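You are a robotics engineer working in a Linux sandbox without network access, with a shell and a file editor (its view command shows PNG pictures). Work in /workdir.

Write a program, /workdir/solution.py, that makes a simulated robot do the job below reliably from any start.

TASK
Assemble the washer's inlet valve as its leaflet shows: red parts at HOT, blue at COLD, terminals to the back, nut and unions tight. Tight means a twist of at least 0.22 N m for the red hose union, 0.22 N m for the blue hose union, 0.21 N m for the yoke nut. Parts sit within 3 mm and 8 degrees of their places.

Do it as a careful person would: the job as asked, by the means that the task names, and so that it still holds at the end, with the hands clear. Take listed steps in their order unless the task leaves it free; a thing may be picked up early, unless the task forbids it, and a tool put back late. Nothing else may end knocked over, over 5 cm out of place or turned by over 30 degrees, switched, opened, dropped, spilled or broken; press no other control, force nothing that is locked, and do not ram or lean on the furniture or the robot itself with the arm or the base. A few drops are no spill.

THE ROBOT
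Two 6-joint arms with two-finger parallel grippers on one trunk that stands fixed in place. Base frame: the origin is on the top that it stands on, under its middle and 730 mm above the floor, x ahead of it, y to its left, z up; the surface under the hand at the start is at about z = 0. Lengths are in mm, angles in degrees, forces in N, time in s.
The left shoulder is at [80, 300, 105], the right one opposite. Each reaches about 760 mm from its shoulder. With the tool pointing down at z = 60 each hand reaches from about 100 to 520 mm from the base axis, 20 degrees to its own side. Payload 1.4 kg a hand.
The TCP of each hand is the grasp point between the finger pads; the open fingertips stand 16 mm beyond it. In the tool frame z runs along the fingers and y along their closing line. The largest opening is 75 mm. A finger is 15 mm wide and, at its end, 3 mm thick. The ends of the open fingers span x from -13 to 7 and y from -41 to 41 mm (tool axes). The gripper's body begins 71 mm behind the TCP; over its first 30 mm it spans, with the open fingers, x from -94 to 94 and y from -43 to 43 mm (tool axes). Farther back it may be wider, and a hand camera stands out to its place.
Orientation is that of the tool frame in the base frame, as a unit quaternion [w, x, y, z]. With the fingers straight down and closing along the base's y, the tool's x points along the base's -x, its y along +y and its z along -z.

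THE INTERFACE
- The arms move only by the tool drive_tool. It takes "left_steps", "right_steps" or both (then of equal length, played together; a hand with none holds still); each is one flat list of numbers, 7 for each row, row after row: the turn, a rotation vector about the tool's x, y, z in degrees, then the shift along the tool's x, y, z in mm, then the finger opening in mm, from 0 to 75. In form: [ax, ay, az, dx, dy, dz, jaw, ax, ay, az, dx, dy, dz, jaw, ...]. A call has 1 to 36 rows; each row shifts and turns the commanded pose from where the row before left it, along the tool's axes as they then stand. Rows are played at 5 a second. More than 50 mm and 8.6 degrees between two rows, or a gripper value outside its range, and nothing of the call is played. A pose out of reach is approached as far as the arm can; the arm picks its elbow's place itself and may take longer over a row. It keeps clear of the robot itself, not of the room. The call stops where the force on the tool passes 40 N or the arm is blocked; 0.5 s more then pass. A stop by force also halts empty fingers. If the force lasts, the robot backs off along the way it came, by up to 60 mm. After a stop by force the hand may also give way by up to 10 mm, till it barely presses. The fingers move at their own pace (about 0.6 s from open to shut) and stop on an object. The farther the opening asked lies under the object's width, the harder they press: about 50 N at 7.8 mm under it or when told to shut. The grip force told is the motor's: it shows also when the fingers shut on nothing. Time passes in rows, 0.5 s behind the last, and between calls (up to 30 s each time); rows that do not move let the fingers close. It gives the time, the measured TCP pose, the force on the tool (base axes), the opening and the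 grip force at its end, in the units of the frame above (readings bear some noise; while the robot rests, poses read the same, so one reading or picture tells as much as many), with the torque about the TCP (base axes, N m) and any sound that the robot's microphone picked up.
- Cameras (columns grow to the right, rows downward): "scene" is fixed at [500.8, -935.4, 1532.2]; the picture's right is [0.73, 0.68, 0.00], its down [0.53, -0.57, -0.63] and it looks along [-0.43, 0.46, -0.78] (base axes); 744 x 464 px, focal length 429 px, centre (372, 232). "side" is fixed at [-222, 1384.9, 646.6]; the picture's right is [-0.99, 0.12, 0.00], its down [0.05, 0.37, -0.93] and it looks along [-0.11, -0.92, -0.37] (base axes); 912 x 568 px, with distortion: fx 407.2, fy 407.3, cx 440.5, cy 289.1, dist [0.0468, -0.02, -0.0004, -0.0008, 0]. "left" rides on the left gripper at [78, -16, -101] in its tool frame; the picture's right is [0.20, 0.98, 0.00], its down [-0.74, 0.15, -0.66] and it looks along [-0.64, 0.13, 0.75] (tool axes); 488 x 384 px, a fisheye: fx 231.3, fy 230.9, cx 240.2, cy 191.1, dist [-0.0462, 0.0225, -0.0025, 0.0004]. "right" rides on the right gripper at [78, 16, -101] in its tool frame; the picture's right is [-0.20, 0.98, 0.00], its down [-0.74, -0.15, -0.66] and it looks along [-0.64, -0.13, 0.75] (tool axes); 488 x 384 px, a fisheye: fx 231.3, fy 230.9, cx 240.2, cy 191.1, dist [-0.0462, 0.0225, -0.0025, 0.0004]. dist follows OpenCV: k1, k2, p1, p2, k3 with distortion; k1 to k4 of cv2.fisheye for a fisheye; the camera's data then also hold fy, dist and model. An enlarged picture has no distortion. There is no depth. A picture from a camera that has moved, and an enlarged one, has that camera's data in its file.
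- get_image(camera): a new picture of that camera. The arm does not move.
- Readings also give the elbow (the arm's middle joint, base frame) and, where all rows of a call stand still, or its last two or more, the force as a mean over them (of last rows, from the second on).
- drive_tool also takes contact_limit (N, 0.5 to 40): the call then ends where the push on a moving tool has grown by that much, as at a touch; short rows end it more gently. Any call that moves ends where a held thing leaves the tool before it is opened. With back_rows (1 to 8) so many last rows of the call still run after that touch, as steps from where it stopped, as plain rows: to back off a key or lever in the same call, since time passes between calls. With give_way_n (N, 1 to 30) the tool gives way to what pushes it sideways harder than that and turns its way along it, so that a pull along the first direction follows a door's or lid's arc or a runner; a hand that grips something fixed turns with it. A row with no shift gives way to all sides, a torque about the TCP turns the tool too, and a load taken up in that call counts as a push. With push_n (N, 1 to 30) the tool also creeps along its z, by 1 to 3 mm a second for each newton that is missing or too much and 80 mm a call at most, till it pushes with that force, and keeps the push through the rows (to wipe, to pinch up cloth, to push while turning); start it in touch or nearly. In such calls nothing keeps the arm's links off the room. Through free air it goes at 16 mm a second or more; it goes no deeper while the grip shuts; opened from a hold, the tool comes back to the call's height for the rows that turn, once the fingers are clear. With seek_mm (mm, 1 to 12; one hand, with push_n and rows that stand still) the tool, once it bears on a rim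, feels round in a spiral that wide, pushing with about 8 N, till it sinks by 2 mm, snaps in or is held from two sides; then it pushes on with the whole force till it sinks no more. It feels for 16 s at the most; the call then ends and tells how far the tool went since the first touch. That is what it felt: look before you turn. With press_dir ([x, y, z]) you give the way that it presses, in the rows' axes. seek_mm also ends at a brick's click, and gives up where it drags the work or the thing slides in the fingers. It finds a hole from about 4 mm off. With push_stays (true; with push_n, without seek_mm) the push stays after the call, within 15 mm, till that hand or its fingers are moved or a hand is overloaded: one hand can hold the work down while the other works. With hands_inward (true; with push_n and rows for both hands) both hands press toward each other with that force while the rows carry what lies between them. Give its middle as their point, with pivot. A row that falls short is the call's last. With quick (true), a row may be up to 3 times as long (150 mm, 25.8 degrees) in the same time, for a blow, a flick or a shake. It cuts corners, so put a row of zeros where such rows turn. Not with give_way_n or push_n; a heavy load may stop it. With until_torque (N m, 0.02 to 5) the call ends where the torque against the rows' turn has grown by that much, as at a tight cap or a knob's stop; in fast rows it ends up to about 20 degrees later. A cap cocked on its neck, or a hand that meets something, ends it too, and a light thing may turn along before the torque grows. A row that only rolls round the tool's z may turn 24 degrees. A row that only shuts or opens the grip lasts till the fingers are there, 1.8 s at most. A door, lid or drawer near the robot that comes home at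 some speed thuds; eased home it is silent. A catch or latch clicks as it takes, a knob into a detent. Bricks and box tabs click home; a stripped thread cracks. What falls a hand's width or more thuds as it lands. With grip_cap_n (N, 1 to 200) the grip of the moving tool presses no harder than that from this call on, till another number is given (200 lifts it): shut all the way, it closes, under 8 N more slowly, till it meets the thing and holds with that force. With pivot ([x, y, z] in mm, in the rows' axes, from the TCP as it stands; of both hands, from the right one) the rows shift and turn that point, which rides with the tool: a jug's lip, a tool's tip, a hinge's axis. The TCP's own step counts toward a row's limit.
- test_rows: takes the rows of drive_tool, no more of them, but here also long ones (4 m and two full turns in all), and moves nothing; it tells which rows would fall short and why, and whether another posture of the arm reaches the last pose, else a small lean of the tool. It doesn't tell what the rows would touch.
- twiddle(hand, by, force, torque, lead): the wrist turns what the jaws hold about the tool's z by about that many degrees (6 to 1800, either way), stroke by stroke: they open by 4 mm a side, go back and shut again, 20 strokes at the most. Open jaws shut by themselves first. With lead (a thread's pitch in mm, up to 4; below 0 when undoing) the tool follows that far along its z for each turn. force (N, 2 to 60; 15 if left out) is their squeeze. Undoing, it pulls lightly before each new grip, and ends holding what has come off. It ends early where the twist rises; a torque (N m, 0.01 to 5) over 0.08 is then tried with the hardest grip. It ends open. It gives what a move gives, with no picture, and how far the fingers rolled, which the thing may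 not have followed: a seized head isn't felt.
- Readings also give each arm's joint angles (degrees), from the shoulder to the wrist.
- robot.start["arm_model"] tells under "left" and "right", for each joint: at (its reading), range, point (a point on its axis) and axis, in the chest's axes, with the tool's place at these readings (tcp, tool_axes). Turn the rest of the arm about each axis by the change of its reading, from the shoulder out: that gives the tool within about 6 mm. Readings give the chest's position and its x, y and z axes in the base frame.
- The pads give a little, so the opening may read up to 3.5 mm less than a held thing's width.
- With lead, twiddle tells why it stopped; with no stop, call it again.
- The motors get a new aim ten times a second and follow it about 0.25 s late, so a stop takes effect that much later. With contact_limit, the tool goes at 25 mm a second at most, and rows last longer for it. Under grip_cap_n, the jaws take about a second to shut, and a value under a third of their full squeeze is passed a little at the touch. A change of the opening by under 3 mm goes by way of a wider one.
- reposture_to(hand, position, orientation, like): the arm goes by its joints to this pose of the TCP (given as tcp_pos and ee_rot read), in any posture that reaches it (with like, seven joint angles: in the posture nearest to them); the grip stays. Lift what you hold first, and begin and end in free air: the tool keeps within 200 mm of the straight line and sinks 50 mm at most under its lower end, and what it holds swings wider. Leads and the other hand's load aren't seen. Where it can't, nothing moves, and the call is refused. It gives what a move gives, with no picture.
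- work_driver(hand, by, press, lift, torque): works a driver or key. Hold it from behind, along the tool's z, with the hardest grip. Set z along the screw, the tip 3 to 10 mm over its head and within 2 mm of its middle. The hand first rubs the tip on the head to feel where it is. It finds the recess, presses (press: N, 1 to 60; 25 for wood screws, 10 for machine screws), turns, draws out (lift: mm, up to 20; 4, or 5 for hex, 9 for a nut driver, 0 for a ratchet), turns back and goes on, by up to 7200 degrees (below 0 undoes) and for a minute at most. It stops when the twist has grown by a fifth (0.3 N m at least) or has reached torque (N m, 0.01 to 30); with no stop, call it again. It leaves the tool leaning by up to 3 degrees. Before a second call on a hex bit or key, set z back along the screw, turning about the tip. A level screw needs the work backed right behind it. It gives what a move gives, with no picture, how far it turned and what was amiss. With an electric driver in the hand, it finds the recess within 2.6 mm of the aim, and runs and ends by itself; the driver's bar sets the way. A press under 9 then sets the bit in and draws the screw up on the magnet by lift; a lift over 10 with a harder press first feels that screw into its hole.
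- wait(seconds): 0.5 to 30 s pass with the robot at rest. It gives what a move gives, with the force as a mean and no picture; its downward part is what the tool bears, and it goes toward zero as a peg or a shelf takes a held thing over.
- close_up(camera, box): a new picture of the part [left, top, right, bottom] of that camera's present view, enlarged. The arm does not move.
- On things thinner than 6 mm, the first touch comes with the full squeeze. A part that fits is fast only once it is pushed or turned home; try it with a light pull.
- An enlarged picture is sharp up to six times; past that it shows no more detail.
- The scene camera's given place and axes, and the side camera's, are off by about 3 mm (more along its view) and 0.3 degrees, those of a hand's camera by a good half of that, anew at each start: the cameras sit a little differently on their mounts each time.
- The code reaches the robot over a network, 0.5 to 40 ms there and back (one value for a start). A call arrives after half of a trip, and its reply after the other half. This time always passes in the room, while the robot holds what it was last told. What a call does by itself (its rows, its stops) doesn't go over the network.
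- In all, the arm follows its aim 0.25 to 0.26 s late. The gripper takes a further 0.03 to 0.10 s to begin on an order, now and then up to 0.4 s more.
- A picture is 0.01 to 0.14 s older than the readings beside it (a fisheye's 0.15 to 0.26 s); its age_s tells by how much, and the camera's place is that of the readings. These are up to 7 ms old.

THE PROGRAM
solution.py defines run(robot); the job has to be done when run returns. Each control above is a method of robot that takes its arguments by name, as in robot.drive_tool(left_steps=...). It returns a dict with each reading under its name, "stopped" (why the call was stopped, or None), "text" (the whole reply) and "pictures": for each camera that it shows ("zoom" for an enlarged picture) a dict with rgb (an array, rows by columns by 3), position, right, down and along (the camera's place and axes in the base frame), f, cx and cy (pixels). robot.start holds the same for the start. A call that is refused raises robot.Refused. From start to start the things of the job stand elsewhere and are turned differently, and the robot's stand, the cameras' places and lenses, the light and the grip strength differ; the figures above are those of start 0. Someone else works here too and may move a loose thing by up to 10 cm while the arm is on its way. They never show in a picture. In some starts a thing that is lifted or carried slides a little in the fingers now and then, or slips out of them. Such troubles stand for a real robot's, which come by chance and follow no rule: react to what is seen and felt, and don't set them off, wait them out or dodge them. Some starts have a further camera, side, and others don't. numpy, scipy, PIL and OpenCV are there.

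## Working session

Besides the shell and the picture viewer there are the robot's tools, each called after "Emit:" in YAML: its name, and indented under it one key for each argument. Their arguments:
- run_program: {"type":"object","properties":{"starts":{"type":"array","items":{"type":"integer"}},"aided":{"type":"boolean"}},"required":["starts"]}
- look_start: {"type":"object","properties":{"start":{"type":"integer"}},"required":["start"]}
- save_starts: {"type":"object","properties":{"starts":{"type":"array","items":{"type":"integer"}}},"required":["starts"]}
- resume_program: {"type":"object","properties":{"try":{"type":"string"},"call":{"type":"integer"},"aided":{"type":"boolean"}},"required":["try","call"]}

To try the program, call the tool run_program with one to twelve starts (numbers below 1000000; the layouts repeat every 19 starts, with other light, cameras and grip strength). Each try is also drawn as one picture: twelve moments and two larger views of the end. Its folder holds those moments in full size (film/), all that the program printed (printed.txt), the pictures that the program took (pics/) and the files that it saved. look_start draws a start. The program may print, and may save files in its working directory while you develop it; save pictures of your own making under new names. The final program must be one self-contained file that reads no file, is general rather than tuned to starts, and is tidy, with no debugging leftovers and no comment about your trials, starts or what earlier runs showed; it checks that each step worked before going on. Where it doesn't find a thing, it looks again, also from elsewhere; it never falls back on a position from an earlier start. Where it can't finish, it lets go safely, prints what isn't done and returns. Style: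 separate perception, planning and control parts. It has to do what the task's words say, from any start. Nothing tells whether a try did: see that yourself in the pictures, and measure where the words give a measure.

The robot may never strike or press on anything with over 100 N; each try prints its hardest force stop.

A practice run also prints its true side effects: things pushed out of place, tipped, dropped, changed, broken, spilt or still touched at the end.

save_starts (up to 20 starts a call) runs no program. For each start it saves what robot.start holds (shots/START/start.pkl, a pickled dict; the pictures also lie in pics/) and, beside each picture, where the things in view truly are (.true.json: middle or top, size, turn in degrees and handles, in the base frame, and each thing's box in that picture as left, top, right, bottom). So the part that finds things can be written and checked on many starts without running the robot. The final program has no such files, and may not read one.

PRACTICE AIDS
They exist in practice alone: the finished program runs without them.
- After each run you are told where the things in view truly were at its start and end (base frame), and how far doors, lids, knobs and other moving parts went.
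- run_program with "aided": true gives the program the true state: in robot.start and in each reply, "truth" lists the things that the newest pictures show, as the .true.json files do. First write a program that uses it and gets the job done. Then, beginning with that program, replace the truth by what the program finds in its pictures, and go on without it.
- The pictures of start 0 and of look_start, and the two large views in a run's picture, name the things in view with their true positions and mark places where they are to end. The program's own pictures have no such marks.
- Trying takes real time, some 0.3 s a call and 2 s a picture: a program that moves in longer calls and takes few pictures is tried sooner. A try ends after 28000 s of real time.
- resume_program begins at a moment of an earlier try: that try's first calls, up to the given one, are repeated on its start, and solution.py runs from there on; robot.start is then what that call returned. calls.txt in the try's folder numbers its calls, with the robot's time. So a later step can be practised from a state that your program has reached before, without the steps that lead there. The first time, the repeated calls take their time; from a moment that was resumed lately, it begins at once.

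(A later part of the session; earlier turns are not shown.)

View /tmp/m.png

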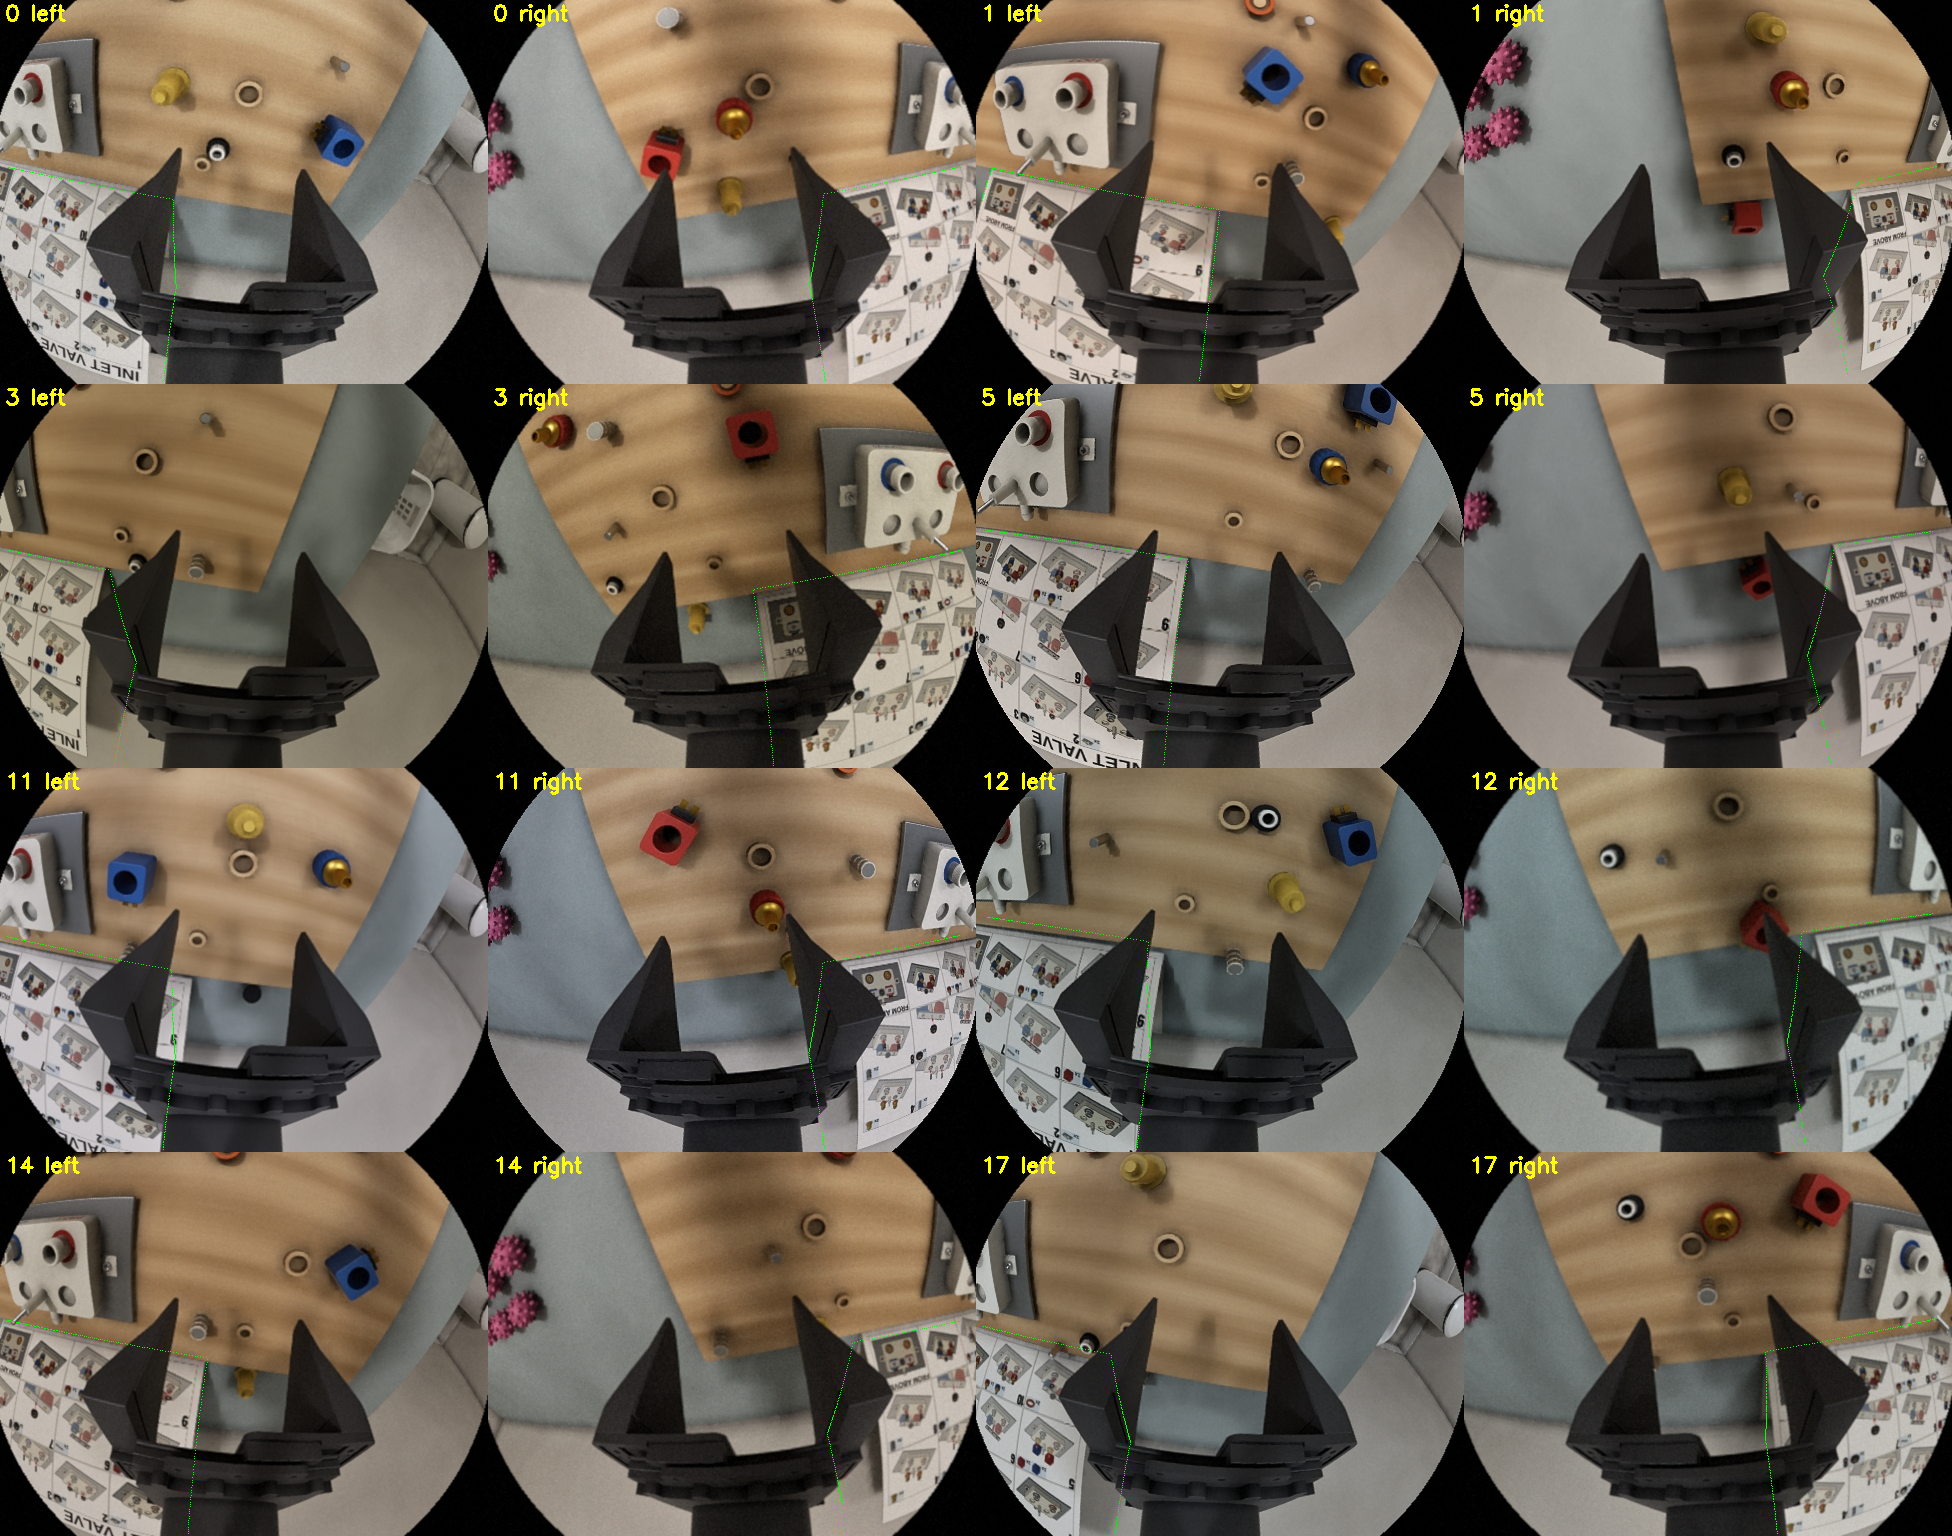

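```bash
cd /workdir && ls && wc -l src/* && cat src/a_geometry.py src/b_shapes.py src/c_robot_model.py src/d_catalogue.py
```

```text
__pycache__
build.sh
dev
mk.sh
old
pics
runs
shots
solution.py
src
start0
   133 src/a_geometry.py
   178 src/b_shapes.py
   107 src/c_robot_model.py
   229 src/d_catalogue.py
   189 src/e_pictures.py
   195 src/f_finding.py
    55 src/g_calibration.py
   145 src/h_planning.py
   170 src/i_transfers.py
   221 src/j_arm.py
   202 src/k_scout.py
   175 src/l_hands.py
   145 src/m_job.py
  2144 total
from collections import Counter, namedtuple
from copy import copy
from functools import cached_property, lru_cache

import cv2
import numpy as np
from scipy.optimize import least_squares
from scipy.spatial.transform import Rotation

# =============================================================================
# Geometry: poses are 4 x 4 matrices, singly or in stacks; units are mm and degrees
# =============================================================================

UP = np.array([0.0, 0.0, 1.0])
DOWN = np.diag([-1.0, 1.0, -1.0])
RANDOM = np.random.default_rng(0)


def norm(v):
    return np.linalg.norm(v, axis=-1)


def unit(v):
    v = np.asarray(v, float)
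    return v / np.maximum(norm(v), 1e-12)[..., None]


def sin(degrees):
    return np.sin(np.radians(degrees))


def cos(degrees):
    return np.cos(np.radians(degrees))


def arctan(y, x):
    return np.degrees(np.arctan2(y, x))


def wrap(degrees, period=360.0):
    return (degrees + period / 2) % period - period / 2


def heading(v):
    return arctan(v[..., 1], v[..., 0])


def angle_between(a, b):
    return arctan(norm(np.cross(a, b)), np.sum(a * b, -1))


def rotation(vector):
    angle = norm(vector)[..., None, None]
    K = np.cross(np.eye(3), unit(vector)[..., None, :])
    return np.eye(3) + sin(angle) * K + (1 - cos(angle)) * K @ K


def rotation_vector(R):
    return Rotation.from_matrix(R.reshape(-1, 3, 3)).as_rotvec(degrees=True).reshape(R.shape[:-1])


def turn(axis, degrees):
    """The rotation about 'x', 'y' or 'z'."""
    return rotation(np.multiply.outer(degrees, np.eye(3)['xyz'.index(axis)]))


def swing(a, b):
    """The smallest rotation that takes direction a to direction b."""
    return rotation(unit(np.cross(a, b) + [1e-9, 0, 0]) * angle_between(a, b)[..., None])


def pose(position=(0, 0, 0), R=np.eye(3)):
    T = np.zeros(np.broadcast_shapes(np.shape(position)[:-1], np.shape(R)[:-2]) + (4, 4))
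    T[..., :3, :3], T[..., :3, 3], T[..., 3, 3] = R, position, 1
    return T


def spin(degrees):
    return pose(R=turn('z', degrees))


def rotate(R, vector):
    return (R[..., :3, :3] @ np.asarray(vector, float)[..., None])[..., 0]


def inverse(T):
    R = T[..., :3, :3].swapaxes(-1, -2)
    return pose(-rotate(R, T[..., :3, 3]), R)


def apply(T, points):
    """Points of the frame T in the outer frame; for a stack of poses, one set of points each."""
    shift = T[:3, 3] if T.ndim == 2 else T[..., None, :3, 3]
    return np.asarray(points, float) @ T[..., :3, :3].swapaxes(-1, -2) + shift


def shifted(T, shift):
    return pose(shift) @ T


def raised(T, height):
    return shifted(T, np.multiply.outer(height, UP))


def nudged(T, step):
    """T after a step (shift, rotation vector) along the outer axes, turned about its own origin."""
    return pose(T[..., :3, 3] + step[..., :3], rotation(step[..., 3:]) @ T[..., :3, :3])


def difference(A, B):
    """The step for nudged() that takes B to A."""
    turned = A[..., :3, :3] @ B[..., :3, :3].swapaxes(-1, -2)
    return np.concatenate([A[..., :3, 3] - B[..., :3, 3], rotation_vector(turned)], -1)


def upright(T):
    """T with its z axis set to the vertical."""
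    return pose(T[..., :3, 3], swing(T[..., :3, 2], UP) @ T[..., :3, :3])


def tilt(T):
    return angle_between(T[..., :3, 2], UP)


def grid(*ranges):
    return [values.ravel() for values in np.meshgrid(*ranges)]


def hand_axes(yaw, lean, cant=0.0):
    """The tool pointing down, leant towards a heading and canted about that heading."""
    return turn('z', yaw) @ turn('y', -np.asarray(lean)) @ turn('x', cant) @ DOWN


# =============================================================================
# Models: solids, and the edges that they show from an eye
# =============================================================================

PATCH = 2.5


class Solid:
    """A mesh through rings of points, each counter-clockwise, going up on its outside.

    It is closed by two caps or, if hollow, by joining the last ring to the first.
    """

    def __init__(self, rings, paint=None, hollow=False):
        self.rings, self.paint, self.hollow = np.asarray(rings, float), paint, hollow
        count, n = self.rings.shape[:2]
        i, j, ends = np.arange(n), (np.arange(n) + 1) % n, np.full(n, count * n)
        faces = [] if hollow else [(ends, j, i), (ends + 1, ends - n + i, ends - n + j)]
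        for ring in range(count if hollow else count - 1):
            low, high = ring * n, (ring + 1) % count * n
            faces += [(low + i, low + j, high + j), (low + i, high + j, high + i)]
        faces = np.hstack(faces).T
        self.vertices = np.vstack([self.rings.reshape(-1, 3), self.rings[[0, -1]].mean(1)])
        self.corners = a, b, c = self.vertices[faces.T]
        self.normals = np.cross(b - a, c - a)
        self.middle = (self.vertices.min(0) + self.vertices.max(0)) / 2
        self.radius = norm(self.vertices - self.middle).max()
        sides = np.sort(np.stack([faces, np.roll(faces, 1, 1)], -1).reshape(-1, 2))
        order = np.lexsort(sides.T)
        self.edges, self.edge_faces = sides[order[::2]], (order // 3).reshape(-1, 2)

    def facing(self, eye):
        return np.sum(self.normals * (eye - self.corners[0]), 1) > 0

    def silhouette(self, eye):
        front = self.facing(eye)[self.edge_faces]
        return self.vertices[self.edges[front[:, 0] != front[:, 1]]]

    def hides(self, eye, points, slack):
        hidden = np.zeros(len(points), bool)
        rays, length = unit(points - eye), norm(points - eye)
        near = np.flatnonzero(np.sum((self.middle - eye) ** 2) - (rays @ (self.middle - eye)) ** 2 < self.radius ** 2)
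        if len(near):
            front = self.facing(eye)
            a, b, c = self.corners[:, front] - eye
            i, j = np.nonzero((rays[near] @ np.cross([b, c, a], [a, b, c]).swapaxes(1, 2) > 0).all(0))
            normals = self.normals[front][j]
            depth = np.sum(a[j] * normals, 1) / np.sum(rays[near[i]] * normals, 1)
            hidden[near[i[depth < length[near[i]] - slack]]] = True
        return hidden

    def surface(self, spacing):
        """Points spread evenly over the surface, and their normals."""
        area = np.cumsum(norm(self.normals)) / 2
        index = np.arange(int(area[-1] / spacing ** 2) + 1) + 0.5
        face = np.searchsorted(area, index / len(index) * area[-1])
        u, v = np.sqrt(index * 0.7549 % 1)[:, None], (index * 0.5698 % 1)[:, None]
        a, b, c = self.corners[:, face]
        return a + u * (b - a) + u * v * (c - b), unit(self.normals[face])


def circle(radius, z, x=0.0, y=0.0, lobes=0.0):
    a = np.arange(0, 360, 10)
    radius = 1.0025 * radius + lobes * cos(6 * a)
    return np.column_stack([x + radius * cos(a), y + radius * sin(a), np.full(len(a), float(z))])


def rounded(half_x, half_y, corner, z, x=0.0, y=0.0):
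    points = [(sx * (half_x - corner) + corner * cos(a), sy * (half_y - corner) + corner * sin(a), 0.0)
              for k, (sx, sy) in enumerate([(1, 1), (-1, 1), (-1, -1), (1, -1)])
              for a in 90 * k + np.linspace(0, 90, 6 if corner else 1)]
    return np.array(points) + [x, y, z]


def lathe(profile, paint=None, x=0.0, y=0.0, hollow=False):
    return Solid([circle(r, z, x, y) for r, z in profile], paint, hollow)


def box(xs, ys, zs, paint=None, corner=0.0):
    return Solid([rounded(np.ptp(xs) / 2, np.ptp(ys) / 2, corner, z, np.mean(xs), np.mean(ys)) for z in zs], paint)


def rod(start, end, radius):
    T = pose(start, swing(UP, end - start))
    return Solid([apply(T, circle(radius, z)[::4]) for z in (-radius, norm(end - start) + radius)])


class Shape:
    """Solids, and closed lines on them that show as edges wherever they can be seen."""

    def __init__(self, solids, lines=()):
        self.solids, self.lines = solids, lines
        self.vertices = np.vstack([solid.vertices for solid in solids])
        self.middle = (self.vertices.min(0) + self.vertices.max(0)) / 2
        self.radius = norm(self.vertices - self.middle).max()

    def hides(self, eye, points, slack=0.8):
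        return np.any([solid.hides(eye, points, slack) for solid in self.solids], 0)

    def contains(self, points):
        return np.all([self.hides(self.middle + 500 * way, points, 1.5) for way in np.r_[np.eye(3), -np.eye(3)]], 0)

    def edges(self, eye, spacing):
        """Points on the edges seen from the eye, their tangents, and the length each stands for."""
        segments = np.concatenate([solid.silhouette(eye) for solid in self.solids]
                                  + [np.stack([line, np.roll(line, -1, 0)], 1) for line in self.lines])
        _, first = np.unique(np.round(segments.sum(1) @ [1.0, 0.713, 0.377], 3), return_index=True)
        start, span = segments[first, 0], segments[first, 1] - segments[first, 0]
        length = norm(span)
        count = np.maximum(np.round(length / spacing), 1).astype(int)
        owner = np.repeat(np.arange(len(start)), count)
        share = (np.arange(len(owner)) - np.repeat(np.cumsum(count) - count, count) + 0.5) / count[owner]
        points = start[owner] + share[:, None] * span[owner]
        seen = ~self.hides(eye, points) & (length[owner] > 1e-3)
        return points[seen], unit(span[owner][seen]), (length / count)[owner][seen]

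    def cloud(self, spacing):
        return np.vstack([solid.surface(spacing)[0] for solid in self.solids])

    @cached_property
    def skin(self):
        """Points on the painted solids, their normals, and their paints."""
        patches = [(*solid.surface(PATCH), solid.paint) for solid in self.solids if solid.paint]
        return (np.vstack([patch[0] for patch in patches] or [np.zeros((0, 3))]),
                np.vstack([patch[1] for patch in patches] or [np.zeros((0, 3))]),
                np.array([paint for points, _, paint in patches for _ in points]))


def combined(placed):
    """One shape out of several (shape, pose) pairs."""
    return Shape([Solid(apply(T, solid.rings), hollow=solid.hollow) for shape, T in placed for solid in shape.solids],
                 [apply(T, line) for shape, T in placed for line in shape.lines])


class Relief:
    """The height of the highest thing over each square mm of the table, widened step by step."""

    ORIGIN, SIZE = np.array([-150, -750]), np.array([1000, 1500])
    MARGINS = (0, 1, 2, 3, 5, 8, 12, 18)

    def __init__(self, things):
        heights = np.zeros(self.SIZE, np.uint8)
        slices = [apply(T, np.vstack(pair)) for shape, T in things for solid in shape.solids
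                  for pair in zip(solid.rings, solid.rings[1:])]
        for points in sorted(slices, key=lambda points: points[:, 2].max()):
            outline = cv2.convexHull(np.int32(np.round((points[:, :2] - self.ORIGIN)[:, ::-1] * 16)))
            cv2.fillConvexPoly(heights, outline, int(np.clip(np.round(points[:, 2].max()), 0, 255)), shift=4)
        self.levels = {}
        for margin in range(self.MARGINS[-1] + 1):
            if margin in self.MARGINS:
                self.levels[margin] = heights
            heights = cv2.dilate(heights, cv2.getStructuringElement((cv2.MORPH_RECT, cv2.MORPH_CROSS)[margin % 2], (3, 3)))

    def cells(self, points):
        cells = np.clip(np.round(points[..., :2] - self.ORIGIN), 0, self.SIZE - 1).astype(int)
        return cells[..., 0], cells[..., 1]

    def height(self, points):
        return self.levels[0][self.cells(points)]

    def heights_near(self, point, radius):
        (left, right), (front, back) = self.cells(point + np.array([[-radius], [radius]]))
        return set(self.levels[0][left:right + 1, front:back + 1].ravel().tolist())

    def clearance(self, poses, cloud, headroom=np.inf):
        """The widest margin that a cloud keeps at each pose, or -1; downwards, headroom is enough."""
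        if len(poses) > 100:
            return np.concatenate([self.clearance(poses[i:i + 100], cloud, headroom) for i in range(0, len(poses), 100)])
        points = apply(poses, cloud)
        (x, y), z = self.cells(points), points[..., 2]
        result, owner = np.full(len(poses), -1.0), np.indices(z.shape)[0]
        for margin in self.MARGINS[::-1]:
            tight = z < self.levels[margin][x, y] + float(min(margin, headroom))
            x, y, z, owner = x[tight], y[tight], z[tight], owner[tight]
            result[(result < 0) & (np.bincount(owner, minlength=len(poses)) == 0)] = margin
        return result


# =============================================================================
# Models: the robot
# =============================================================================

SIDES = {'left': 1, 'right': -1}
SHOULDER_OUT, SHOULDER_Z, ELBOW_ZERO = 20.0, 105.0, 13.75
LINKS = np.array([264.0, 252.25, 74.0])
WRIST_TO_TCP = np.array([44.0, 0.0, 166.3])
JOINT_LIMITS = np.array([[-148, 148], [-88, 118], [28, 175], [-88, 88], [-88, 88], [-118, 118]])
WIDE_OPEN, NARROW = 75.0, 10.0

# Cross-sections of a finger in the tool frame: z, its span in x, its span beyond half the opening.
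FINGER = [(-48.0, (-70.8, 7.2), (3.0, 22.6)), (-38.4, (-53.3, 7.2), (2.5, 18.6)),
          (-11.4, (-28.5, 7.0), (0.66, 7.5)), (15.6, (-5.2, 6.8), (-0.06, 2.83))]
FINGERTIP, FINGERTIP_HALF_WIDTH = np.array([0.8, 0.0, 15.6]), 6.0
PALM = Shape([box((-76, -14), (-58, 58), (-72, -48)), box((-94, -2), (-46, 46), (-200, -68))])
CAMERAS = {side: Shape([box((56, 100), (-22 - 16 * side, 22 - 16 * side), (-125, -79)), box((0, 70), (-20, 20), (-150, -105))])
           for side in SIDES.values()}
STAND = Shape([lathe([(56, 0), (56, 250)])]
              + [solid for y in (300, -300) for solid in (box((24, 96), (y - 100, y + 100), (0, 4)),
                                                          lathe([(42, 0), (42, 60), (56, 60), (56, 150)], x=60, y=y))])


def arm_base(side):
    return np.array([60.0, 300.0 * side, 0.0])


def link_slopes(q):
    return np.cumsum(q[..., 1:4], -1) - [0, ELBOW_ZERO, 0]


def joint_points(side, q):
    """The shoulder, the elbow, the end of the forearm and the middle of the wrist."""
    slopes = link_slopes(q)
    links = np.stack([LINKS * sin(slopes), 0 * slopes, LINKS * cos(slopes)], -1)
    points = np.cumsum(np.insert(links, 0, [SHOULDER_OUT, 0, SHOULDER_Z], -2), -2)
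    return apply(pose(arm_base(side), turn('z', q[..., 0])), points)


def forward(side, q):
    R = turn('z', q[..., 0]) @ turn('y', link_slopes(q)[..., 2]) @ turn('x', q[..., 4]) @ turn('z', q[..., 5])
    return pose(joint_points(side, q)[..., 3, :] + R @ WRIST_TO_TCP, R)


def joints(side, T):
    """The joint angles for a tool pose; out of reach, the elbow comes out past its limit."""
< truncated lines 384-405 >
...vstack([shape.vertices, shape.cloud(30)]) for shape in (fingers(45), PALM, CAMERAS[side])]
    return np.vstack(clouds), np.repeat([72, 72, 48], [len(cloud) for cloud in clouds])


def freedom(side, q):
    """How far postures are from the joints' limits (degrees) and from meeting the robot itself (2 mm for a degree)."""
    outline, least = hand_outline(side)
    points, joint = apply(forward(side, q), outline), joint_points(side, q)[..., None, :]
    shoulder, along = joint[..., 0, :, :], unit(joint[..., 1, :, :] - joint[..., 0, :, :])
    nearest = shoulder + along * np.clip(np.sum((points - shoulder) * along, -1, keepdims=True), 0, LINKS[0])
    from_base = norm(np.maximum(np.abs(points - arm_base(side)) - [36, 100, 40], 0))
    gaps = np.min([norm(points - nearest) - least, from_base - 22, norm(points[..., :2]) - 72, points[..., 0] - 30], (0, -1))
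    return np.minimum(joint_room(q), 4 + gaps / 2)


def within_limits(q):
    return np.clip(q, JOINT_LIMITS[:, 0] + 2, JOINT_LIMITS[:, 1] - 2)


def weight_torques(q):
    """Roughly what the arm's own weight puts on each joint, in N m."""
    slopes = link_slopes(q)
    levers = LINKS * sin(slopes) / 1000
    wrist = 10 * (levers[..., 2] + 0.056 * sin(slopes[..., 2]) * cos(q[..., 4]))
    elbow = wrist + 18 * levers[..., 1]
    sideways = 0.56 * cos(slopes[..., 2]) * sin(q[..., 4])
    return np.stack([0 * wrist, elbow + 28 * levers[..., 0], elbow, wrist, sideways, 0 * wrist], -1)


def links(side, q):
    points = joint_points(side, q)
    return Shape([rod(a, b, 40) for a, b in zip(points, points[1:])])


def fingers(opening, margin=0.0):
    return Shape([Solid([rounded(np.ptp(xs) / 2 + margin, np.ptp(ys) / 2 + margin, 0, z + margin,
                                 np.mean(xs), side * (opening / 2 + np.mean(ys))) for z, xs, ys in FINGER])
                  for side in (1, -1)])


# =============================================================================
# Models: the valve on its board, the parts, and the steps of the leaflet
# =============================================================================

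# The valve's frame lies in the middle of its top face: x to the back, y towards HOT.
VALVE_TOP, BOARD_TOP, REST_TOP = 48, 12, 20
SOCKET_X, SOCKET_Y, INLET_X, INLET_Y, INLET_TOP, STUD_TOP = 30.0, 40.0, -30.0, 45.0, 22.66, 60.7
HOT, COLD = 1, -1

VALVE = Shape(
    [box((-56, 56), (-77.9, 77.9), (-25.4, 0.1), corner=9.9), box((-74.2, 74.2), (-114.4, 114.4), (-27.45, -26.85)),
     lathe([(6.85, 0), (6.85, 37.6), (2.9, 37.6), (2.9, STUD_TOP)], x=SOCKET_X),
     rod(np.array([56.0, 0, -13]), np.array([79.0, 0, -13]), 7.5)]
    + [lathe([(12.37, 0.87), (12.37, 10.4), (13.19, 11.4), (13.19, 21.55), (12.07, INLET_TOP)], x=INLET_X, y=y)
       for y in (INLET_Y, -INLET_Y)],
    [line for side in (HOT, COLD) for line in (circle(13.73, 0, SOCKET_X, side * SOCKET_Y),
                                               circle(18, 0.87, INLET_X, side * INLET_Y),
                                               circle(9.65, INLET_TOP, INLET_X, side * INLET_Y))])
BOARD = Shape([box((-205, 125), (-440, 440), (-48, -36))], [rounded(165, 440, 0, -36, x=-40)])
RINGS = [(x, side * y, r, z) for side in (HOT, COLD)
         for x, y, r, z in ((59, 250, 10.5, -28), (-37, 281, 13.5, -28), (-130, 190, 11, -28), (-130, 190, 7, -23))]
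RESTS = Shape([box((-159, -121), (y - 3.5, y + 3.5), (-36, -28)) for y in (55, 96)]
              + [lathe([(r - 4, -36), (r, -36), (r, z), (r - 4, z)], x=x, y=y, hollow=True) for x, y, r, z in RINGS],
              [circle(radius, z, x, y) for x, y, r, z in RINGS for radius in (r, r - 4)])
LEAFLET = Shape([Solid([rounded(150 - 0.3 * z, 213, 0, z - 40, 277 + 0.3 * z) for z in range(0, 300, 20)])])

# Where the fingers may take a part: a span along its axis, its width there, the headings of the
# tool and its greatest lean from the axis, the squeeze in N, and whether the part keeps its pose in it.
Hold = namedtuple('Hold', 'low high width headings lean squeeze exact', defaults=((0,), 180, 30, True))


class Kind:
    """A kind of part; its frame lies in the middle of its foot.

    rests: the tilts at which it can lie on a level; period: the spin after which it looks alike.
    """

    def __init__(self, name, solids, lines, holds, rests, period=15):
        self.name, self.shape, self.rests, self.period = name, Shape(solids, lines), rests, period
        self.height, self.cloud = self.shape.vertices[:, 2].max(), self.shape.cloud(3)
        self.paint = Counter(self.shape.skin[2]).most_common(1)[0][0]
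        foot = self.shape.vertices[self.shape.vertices[:, 2] < 0.1]
        self.tipping = arctan(np.abs(foot[:, 1]).max(initial=4), self.cloud[:, 2].mean())
        self.holds, grips = [], []
        for hold in holds:
            yaw, lean = grid(hold.headings, [lean for lean in range(-175, 181, 5) if abs(lean) <= hold.lean])
            slack = (hold.high - hold.low) / 2 - FINGERTIP_HALF_WIDTH * np.abs(sin(lean))
            z = (hold.low + hold.high) / 2 - slack * np.clip(2 * cos(lean), -1, 1)
            tips = rotate(turn('z', yaw), np.c_[3.5 * sin(lean), 0 * z, z])
            grips += list(pose(tips, hand_axes(yaw, lean)) @ pose(-FINGERTIP))
            self.holds += [hold] * len(z)
        self.grips = np.array(grips)

    def respun(self, T, like):
        """The pose that looks just as T does and is spun most like another."""
        spun = heading(upright(inverse(T) @ like)[:3, 0])
        return T @ spin(spun if self.period <= 15 else spun - wrap(spun, self.period))


def grounded(kind, poses):
    """Poses of a part, each moved to have its lowest point at height 0."""
    return raised(poses, -apply(poses, kind.shape.vertices)[..., 2].min(-1))


DIAPHRAGM = Kind('diaphragm',
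                 [lathe([(12.65, 0), (12.9, 0.55), (12.9, 7.9)], 'black'),
                  lathe([(8.24, 7.9), (8.24, 14.85), (7.6, 15.5), (5.27, 15.5), (5.27, 7.9)], 'grey')],
                 [circle(8.24, 7.9), circle(8.24, 14.85), circle(5.27, 15.5), circle(5.27, 7.9)],
                 [Hold(10.3, 16, 16.5, lean=35), Hold(1, 12, 25.8)], (0, 122, 180))
PLUNGER = Kind('plunger', [lathe([(4, 0), (4.96, 0.9), (4.96, 27), (4.02, 28.1)], 'steel')],
               [circle(4.96, 27), circle(4.02, 28.1)], [Hold(14, 27, 10)], (0, 90))
GUIDE = Kind('plunger guide',
             [lathe([(16.48, 0), (16.48, 4), (11.36, 4), (11.36, 35.95), (9.96, 38.3), (4.96, 38.3), (4.96, 44), (4, 45.8)],
                    'yellow')],
             [circle(16.48, 0), circle(8.5, 0), circle(16.48, 4), circle(9.96, 38.3), circle(4, 45.8)],
             [Hold(18, 36, 22.7)], (0, 98))
YOKE = Kind('coil yoke', [box((-12.9, 12.9), (-61.7, 61.7), (3.7, 4), 'steel')],
            [circle(5.65, 4, 0, 39.9), circle(5.65, 4, 0, -39.9), circle(3.6, 4)],
            [Hold(-3, 4, 26, (90,), 50)], (0,), period=180)
NUT = Kind('yoke nut',
           [lathe([(7, 0), (7.7, 0.8), (7.7, 5.7)], 'yellow'),
            Solid([circle(r, z, lobes=0.75) for r, z in ((13.7, 5.7), (13.7, 15), (12, 16.9))], 'black')],
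           [circle(5.55, 16.9, lobes=0.3), circle(3.3, 16.9)], [Hold(6, 16, 25.6, squeeze=45)], (0, 55, 90, 180), period=60)
STRAINER = Kind('strainer',
                [lathe([(6.2, 0), (8.15, 4), (8.15, 30), (7.7, 31)], 'steel')]
                + [lathe([(8.55, z), (8.55, z + 1.25)]) for z in (4, 12.55, 21.1, 29.6)],
                [circle(8.15, z) for z in (5.25, 13.8, 22.35)] + [circle(7.7, 31)], [Hold(20, 30, 17)], (0, 90, 180))
WASHER = Kind('hose washer',
              [lathe([(8.9, 0), (12.3, 0), (12.67, 0.4), (12.67, 3.4), (12.15, 3.95), (8.9, 3.95)], 'orange', hollow=True)],
              [circle(8.9, 3.95), circle(8.9, 0.02)], [Hold(0.6, 3.9, 25, lean=20, squeeze=3)], (0,))
COILS, UNIONS = {}, {}
for _side, _colour in ((HOT, 'red'), (COLD, 'blue')):
    COILS[_side] = Kind(f'{_colour} coil',
                        [Solid([rounded(19 - d, 19 - d, 5.1 - d, z) for d, z in ((0.4, 0), (0, 0.4), (0, 33.55), (0.4, 33.95))],
                               _colour),
                         box((19, 25.6), (-10.6, 10.6), (8, 23.9), 'black'),
                         *(box((25.6, 34), ys, (15.45, 16.25), 'yellow') for ys in ((-8.5, -2.5), (2.5, 8.5)))],
                        [circle(11.93, 33.95), rounded(18.8, 18.8, 5.1, 33.85)], [Hold(18, 30, 38, (0, 180))], (0, 90), period=360)
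    UNIONS[_side] = Kind(f'{_colour} hose union',
                         [lathe([(18, 0), (18.35, 14.6), (17.3, 17.6)], _colour),
                          lathe([(13.95, 17.7), (13.95, 21.7), (5.8, 24.5), (7.25, 28.5), (7.25, 39.8), (6, 44.8)], 'yellow')],
                         [circle(13.95, 17.75), circle(13.95, 21.7), circle(4.45, 44.8), circle(14.2, 0)], [Hold(3, 15, 36)], (0, 113))
KINDS = [DIAPHRAGM, PLUNGER, GUIDE, YOKE, NUT, STRAINER, WASHER, *COILS.values(), *UNIONS.values()]


class Step:
    """One part's place on the valve.

    entry: how far over its seat the part first meets what it goes onto; onto: the step that put that there;
    drop: how far over its seat the fingers have to let go; thread, pitch and twist: of its thread, if any;
    home: the height over its seat under which it is past all that it could catch on.
    """

    def __init__(self, name, kind, seat, entry, onto=None, drop=0.0, thread=0.0, pitch=0.0, twist=0.0):
        self.name, self.kind, self.seat, self.entry, self.onto = name, kind, pose(seat), entry, onto
        self.drop, self.thread, self.pitch, self.twist = drop, thread, pitch, twist
        self.home = (entry + drop) / 2 if drop else thread + 1.5


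def leaflet_steps():
    sockets, inlets = [], []
    for side, label in ((HOT, 'HOT'), (COLD, 'COLD')):
        x, y = SOCKET_X, side * SOCKET_Y
        diaphragm = Step(f'diaphragm at {label}', DIAPHRAGM, (x, y, -7.5), 7.5)
        plunger = Step(f'plunger at {label}', PLUNGER, (x, y, 0.4), 7.6, diaphragm)
        guide = Step(f'plunger guide at {label}', GUIDE, (x, y, 0), 28.4, plunger)
        sockets.append([diaphragm, plunger, guide, Step(f'coil at {label}', COILS[side], (x, y, 4), 41.8, guide)])
        x, y = INLET_X, side * INLET_Y
        strainer = Step(f'strainer at {label}', STRAINER, (x, y, 0.5), 22.2, drop=4)
        washer = Step(f'washer at {label}', WASHER, (x, y, INLET_TOP), 9, strainer, drop=2)
        union = Step(f'hose union at {label}', UNIONS[side], (x, y, 12.7), 18.8, washer, thread=6.5, pitch=2.2, twist=0.22)
        inlets.append([strainer, washer, union])
    return [*(step for pair in zip(*sockets) for step in pair),
            Step('yoke', YOKE, (SOCKET_X, 0, 38.3), STUD_TOP - 38.3),
            Step('yoke nut', NUT, (SOCKET_X, 0, 42.5), STUD_TOP - 42.5, thread=7, pitch=1.0, twist=0.21),
            *(step for pair in zip(*inlets) for step in pair)]


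STEPS = leaflet_steps()


class Thing:
    """A part that has been found. trust: how well its picture fitted; step: the one it was fitted in, if any."""

    def __init__(self, kind, T, trust):
        self.kind, self.pose, self.trust, self.step = kind, T, trust, None

    @property
    def middle(self):
        return apply(self.pose, self.kind.shape.middle)

    def overlaps(self, other):
        points = apply(inverse(self.pose) @ other.pose, other.kind.cloud)
        return norm(self.middle - other.middle) < 13 or self.kind.shape.contains(points).sum() > 3


class Bench:
    """What is known to stand on the table. The board's frame is the valve's as it was first found."""

    def __init__(self, valve):
        self.valve, self.board, self.things = valve, valve, []
        self.ground = Relief(self.fixtures())

    def fixtures(self):
        return [(STAND, np.eye(4)), (VALVE, self.valve), (BOARD, self.board), (RESTS, self.board), (LEAFLET, self.board)]

    def move_valve(self, seen):
        valve = pose([*seen[:2, 3], VALVE_TOP], turn('z', heading(seen[:3, 0])))
        for thing in self.things:
            if thing.step:
                thing.pose = valve @ inverse(self.valve) @ thing.pose
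        self.valve = valve

    def shapes(self, without=None):
        return self.fixtures() + [(thing.kind.shape, thing.pose) for thing in self.things if thing is not without]

    def assembly(self, without=None):
        """The valve with the parts on it, in its own frame."""
        return combined([(VALVE, np.eye(4))] + [(thing.kind.shape, inverse(self.valve) @ thing.pose)
                                                for thing in self.things if thing.step and thing is not without])

    def fitted(self, step):
        return next((thing for thing in self.things if thing.step is step), None)

    def seat(self, step):
        return self.valve @ step.seat

    def height_over_seat(self, part, step):
        return part.pose[2, 3] - self.seat(step)[2, 3]

    def way_in(self, step, height):
        """Where a part belongs at some height over its seat: it follows the lean of what it passes over."""
        seat, base = self.seat(step), self.fitted(step.onto) if step.onto and not step.thread else None
        if base is None:
            return raised(seat, height)
        foot, top = (apply(base.pose, [[0, 0, 0], [0, 0, base.kind.height]]) - seat[:3, 3]) * [1, 1, 0]
        share = np.clip(height / step.entry, 0, 1)
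        return shifted(seat, share * top + (0 if step.drop else 1 - share) * foot + height * UP)

    def next_step(self):
        return next((step for step in STEPS if not self.fitted(step)), None)

    def missing(self, trust=0.0):
        return Counter(step.kind for step in STEPS) - Counter(thing.kind for thing in self.things if thing.trust >= trust)

    def candidates(self, kind):
        """The most trusted loose parts of a kind, no more than are still needed."""
        needed = sum(step.kind is kind and not self.fitted(step) for step in STEPS)
        return sorted((thing for thing in self.things if thing.kind is kind and not thing.step),
                      key=lambda thing: -thing.trust)[:needed]

    def enter(self, found):
        """Adds a part, unless one that was seen better stands in its place."""
        rivals = [thing for thing in self.things if not thing.step and thing.overlaps(found)]
        if all(thing.trust < found.trust for thing in rivals):
            same = next((thing for thing in rivals if thing.kind is found.kind), found)
            same.pose, same.trust = found.pose, found.trust
            self.things = [thing for thing in self.things if thing not in rivals] + [same]

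    def forget(self, things):
        self.things = [thing for thing in self.things if thing not in things]

    def is_seated(self, part, step, slack=0.0):
        """Whether a part is in its place, or no more than slack over it."""
        off = inverse(self.seat(step)) @ part.pose
        spun = abs(wrap(heading(upright(off)[:3, 0]), part.kind.period)) if part.kind.period > 90 else 0
        return norm(off[:2, 3]) < 2.5 and -3 < off[2, 3] < 2.3 + slack and tilt(off) < 9 and spun < 4.5
```

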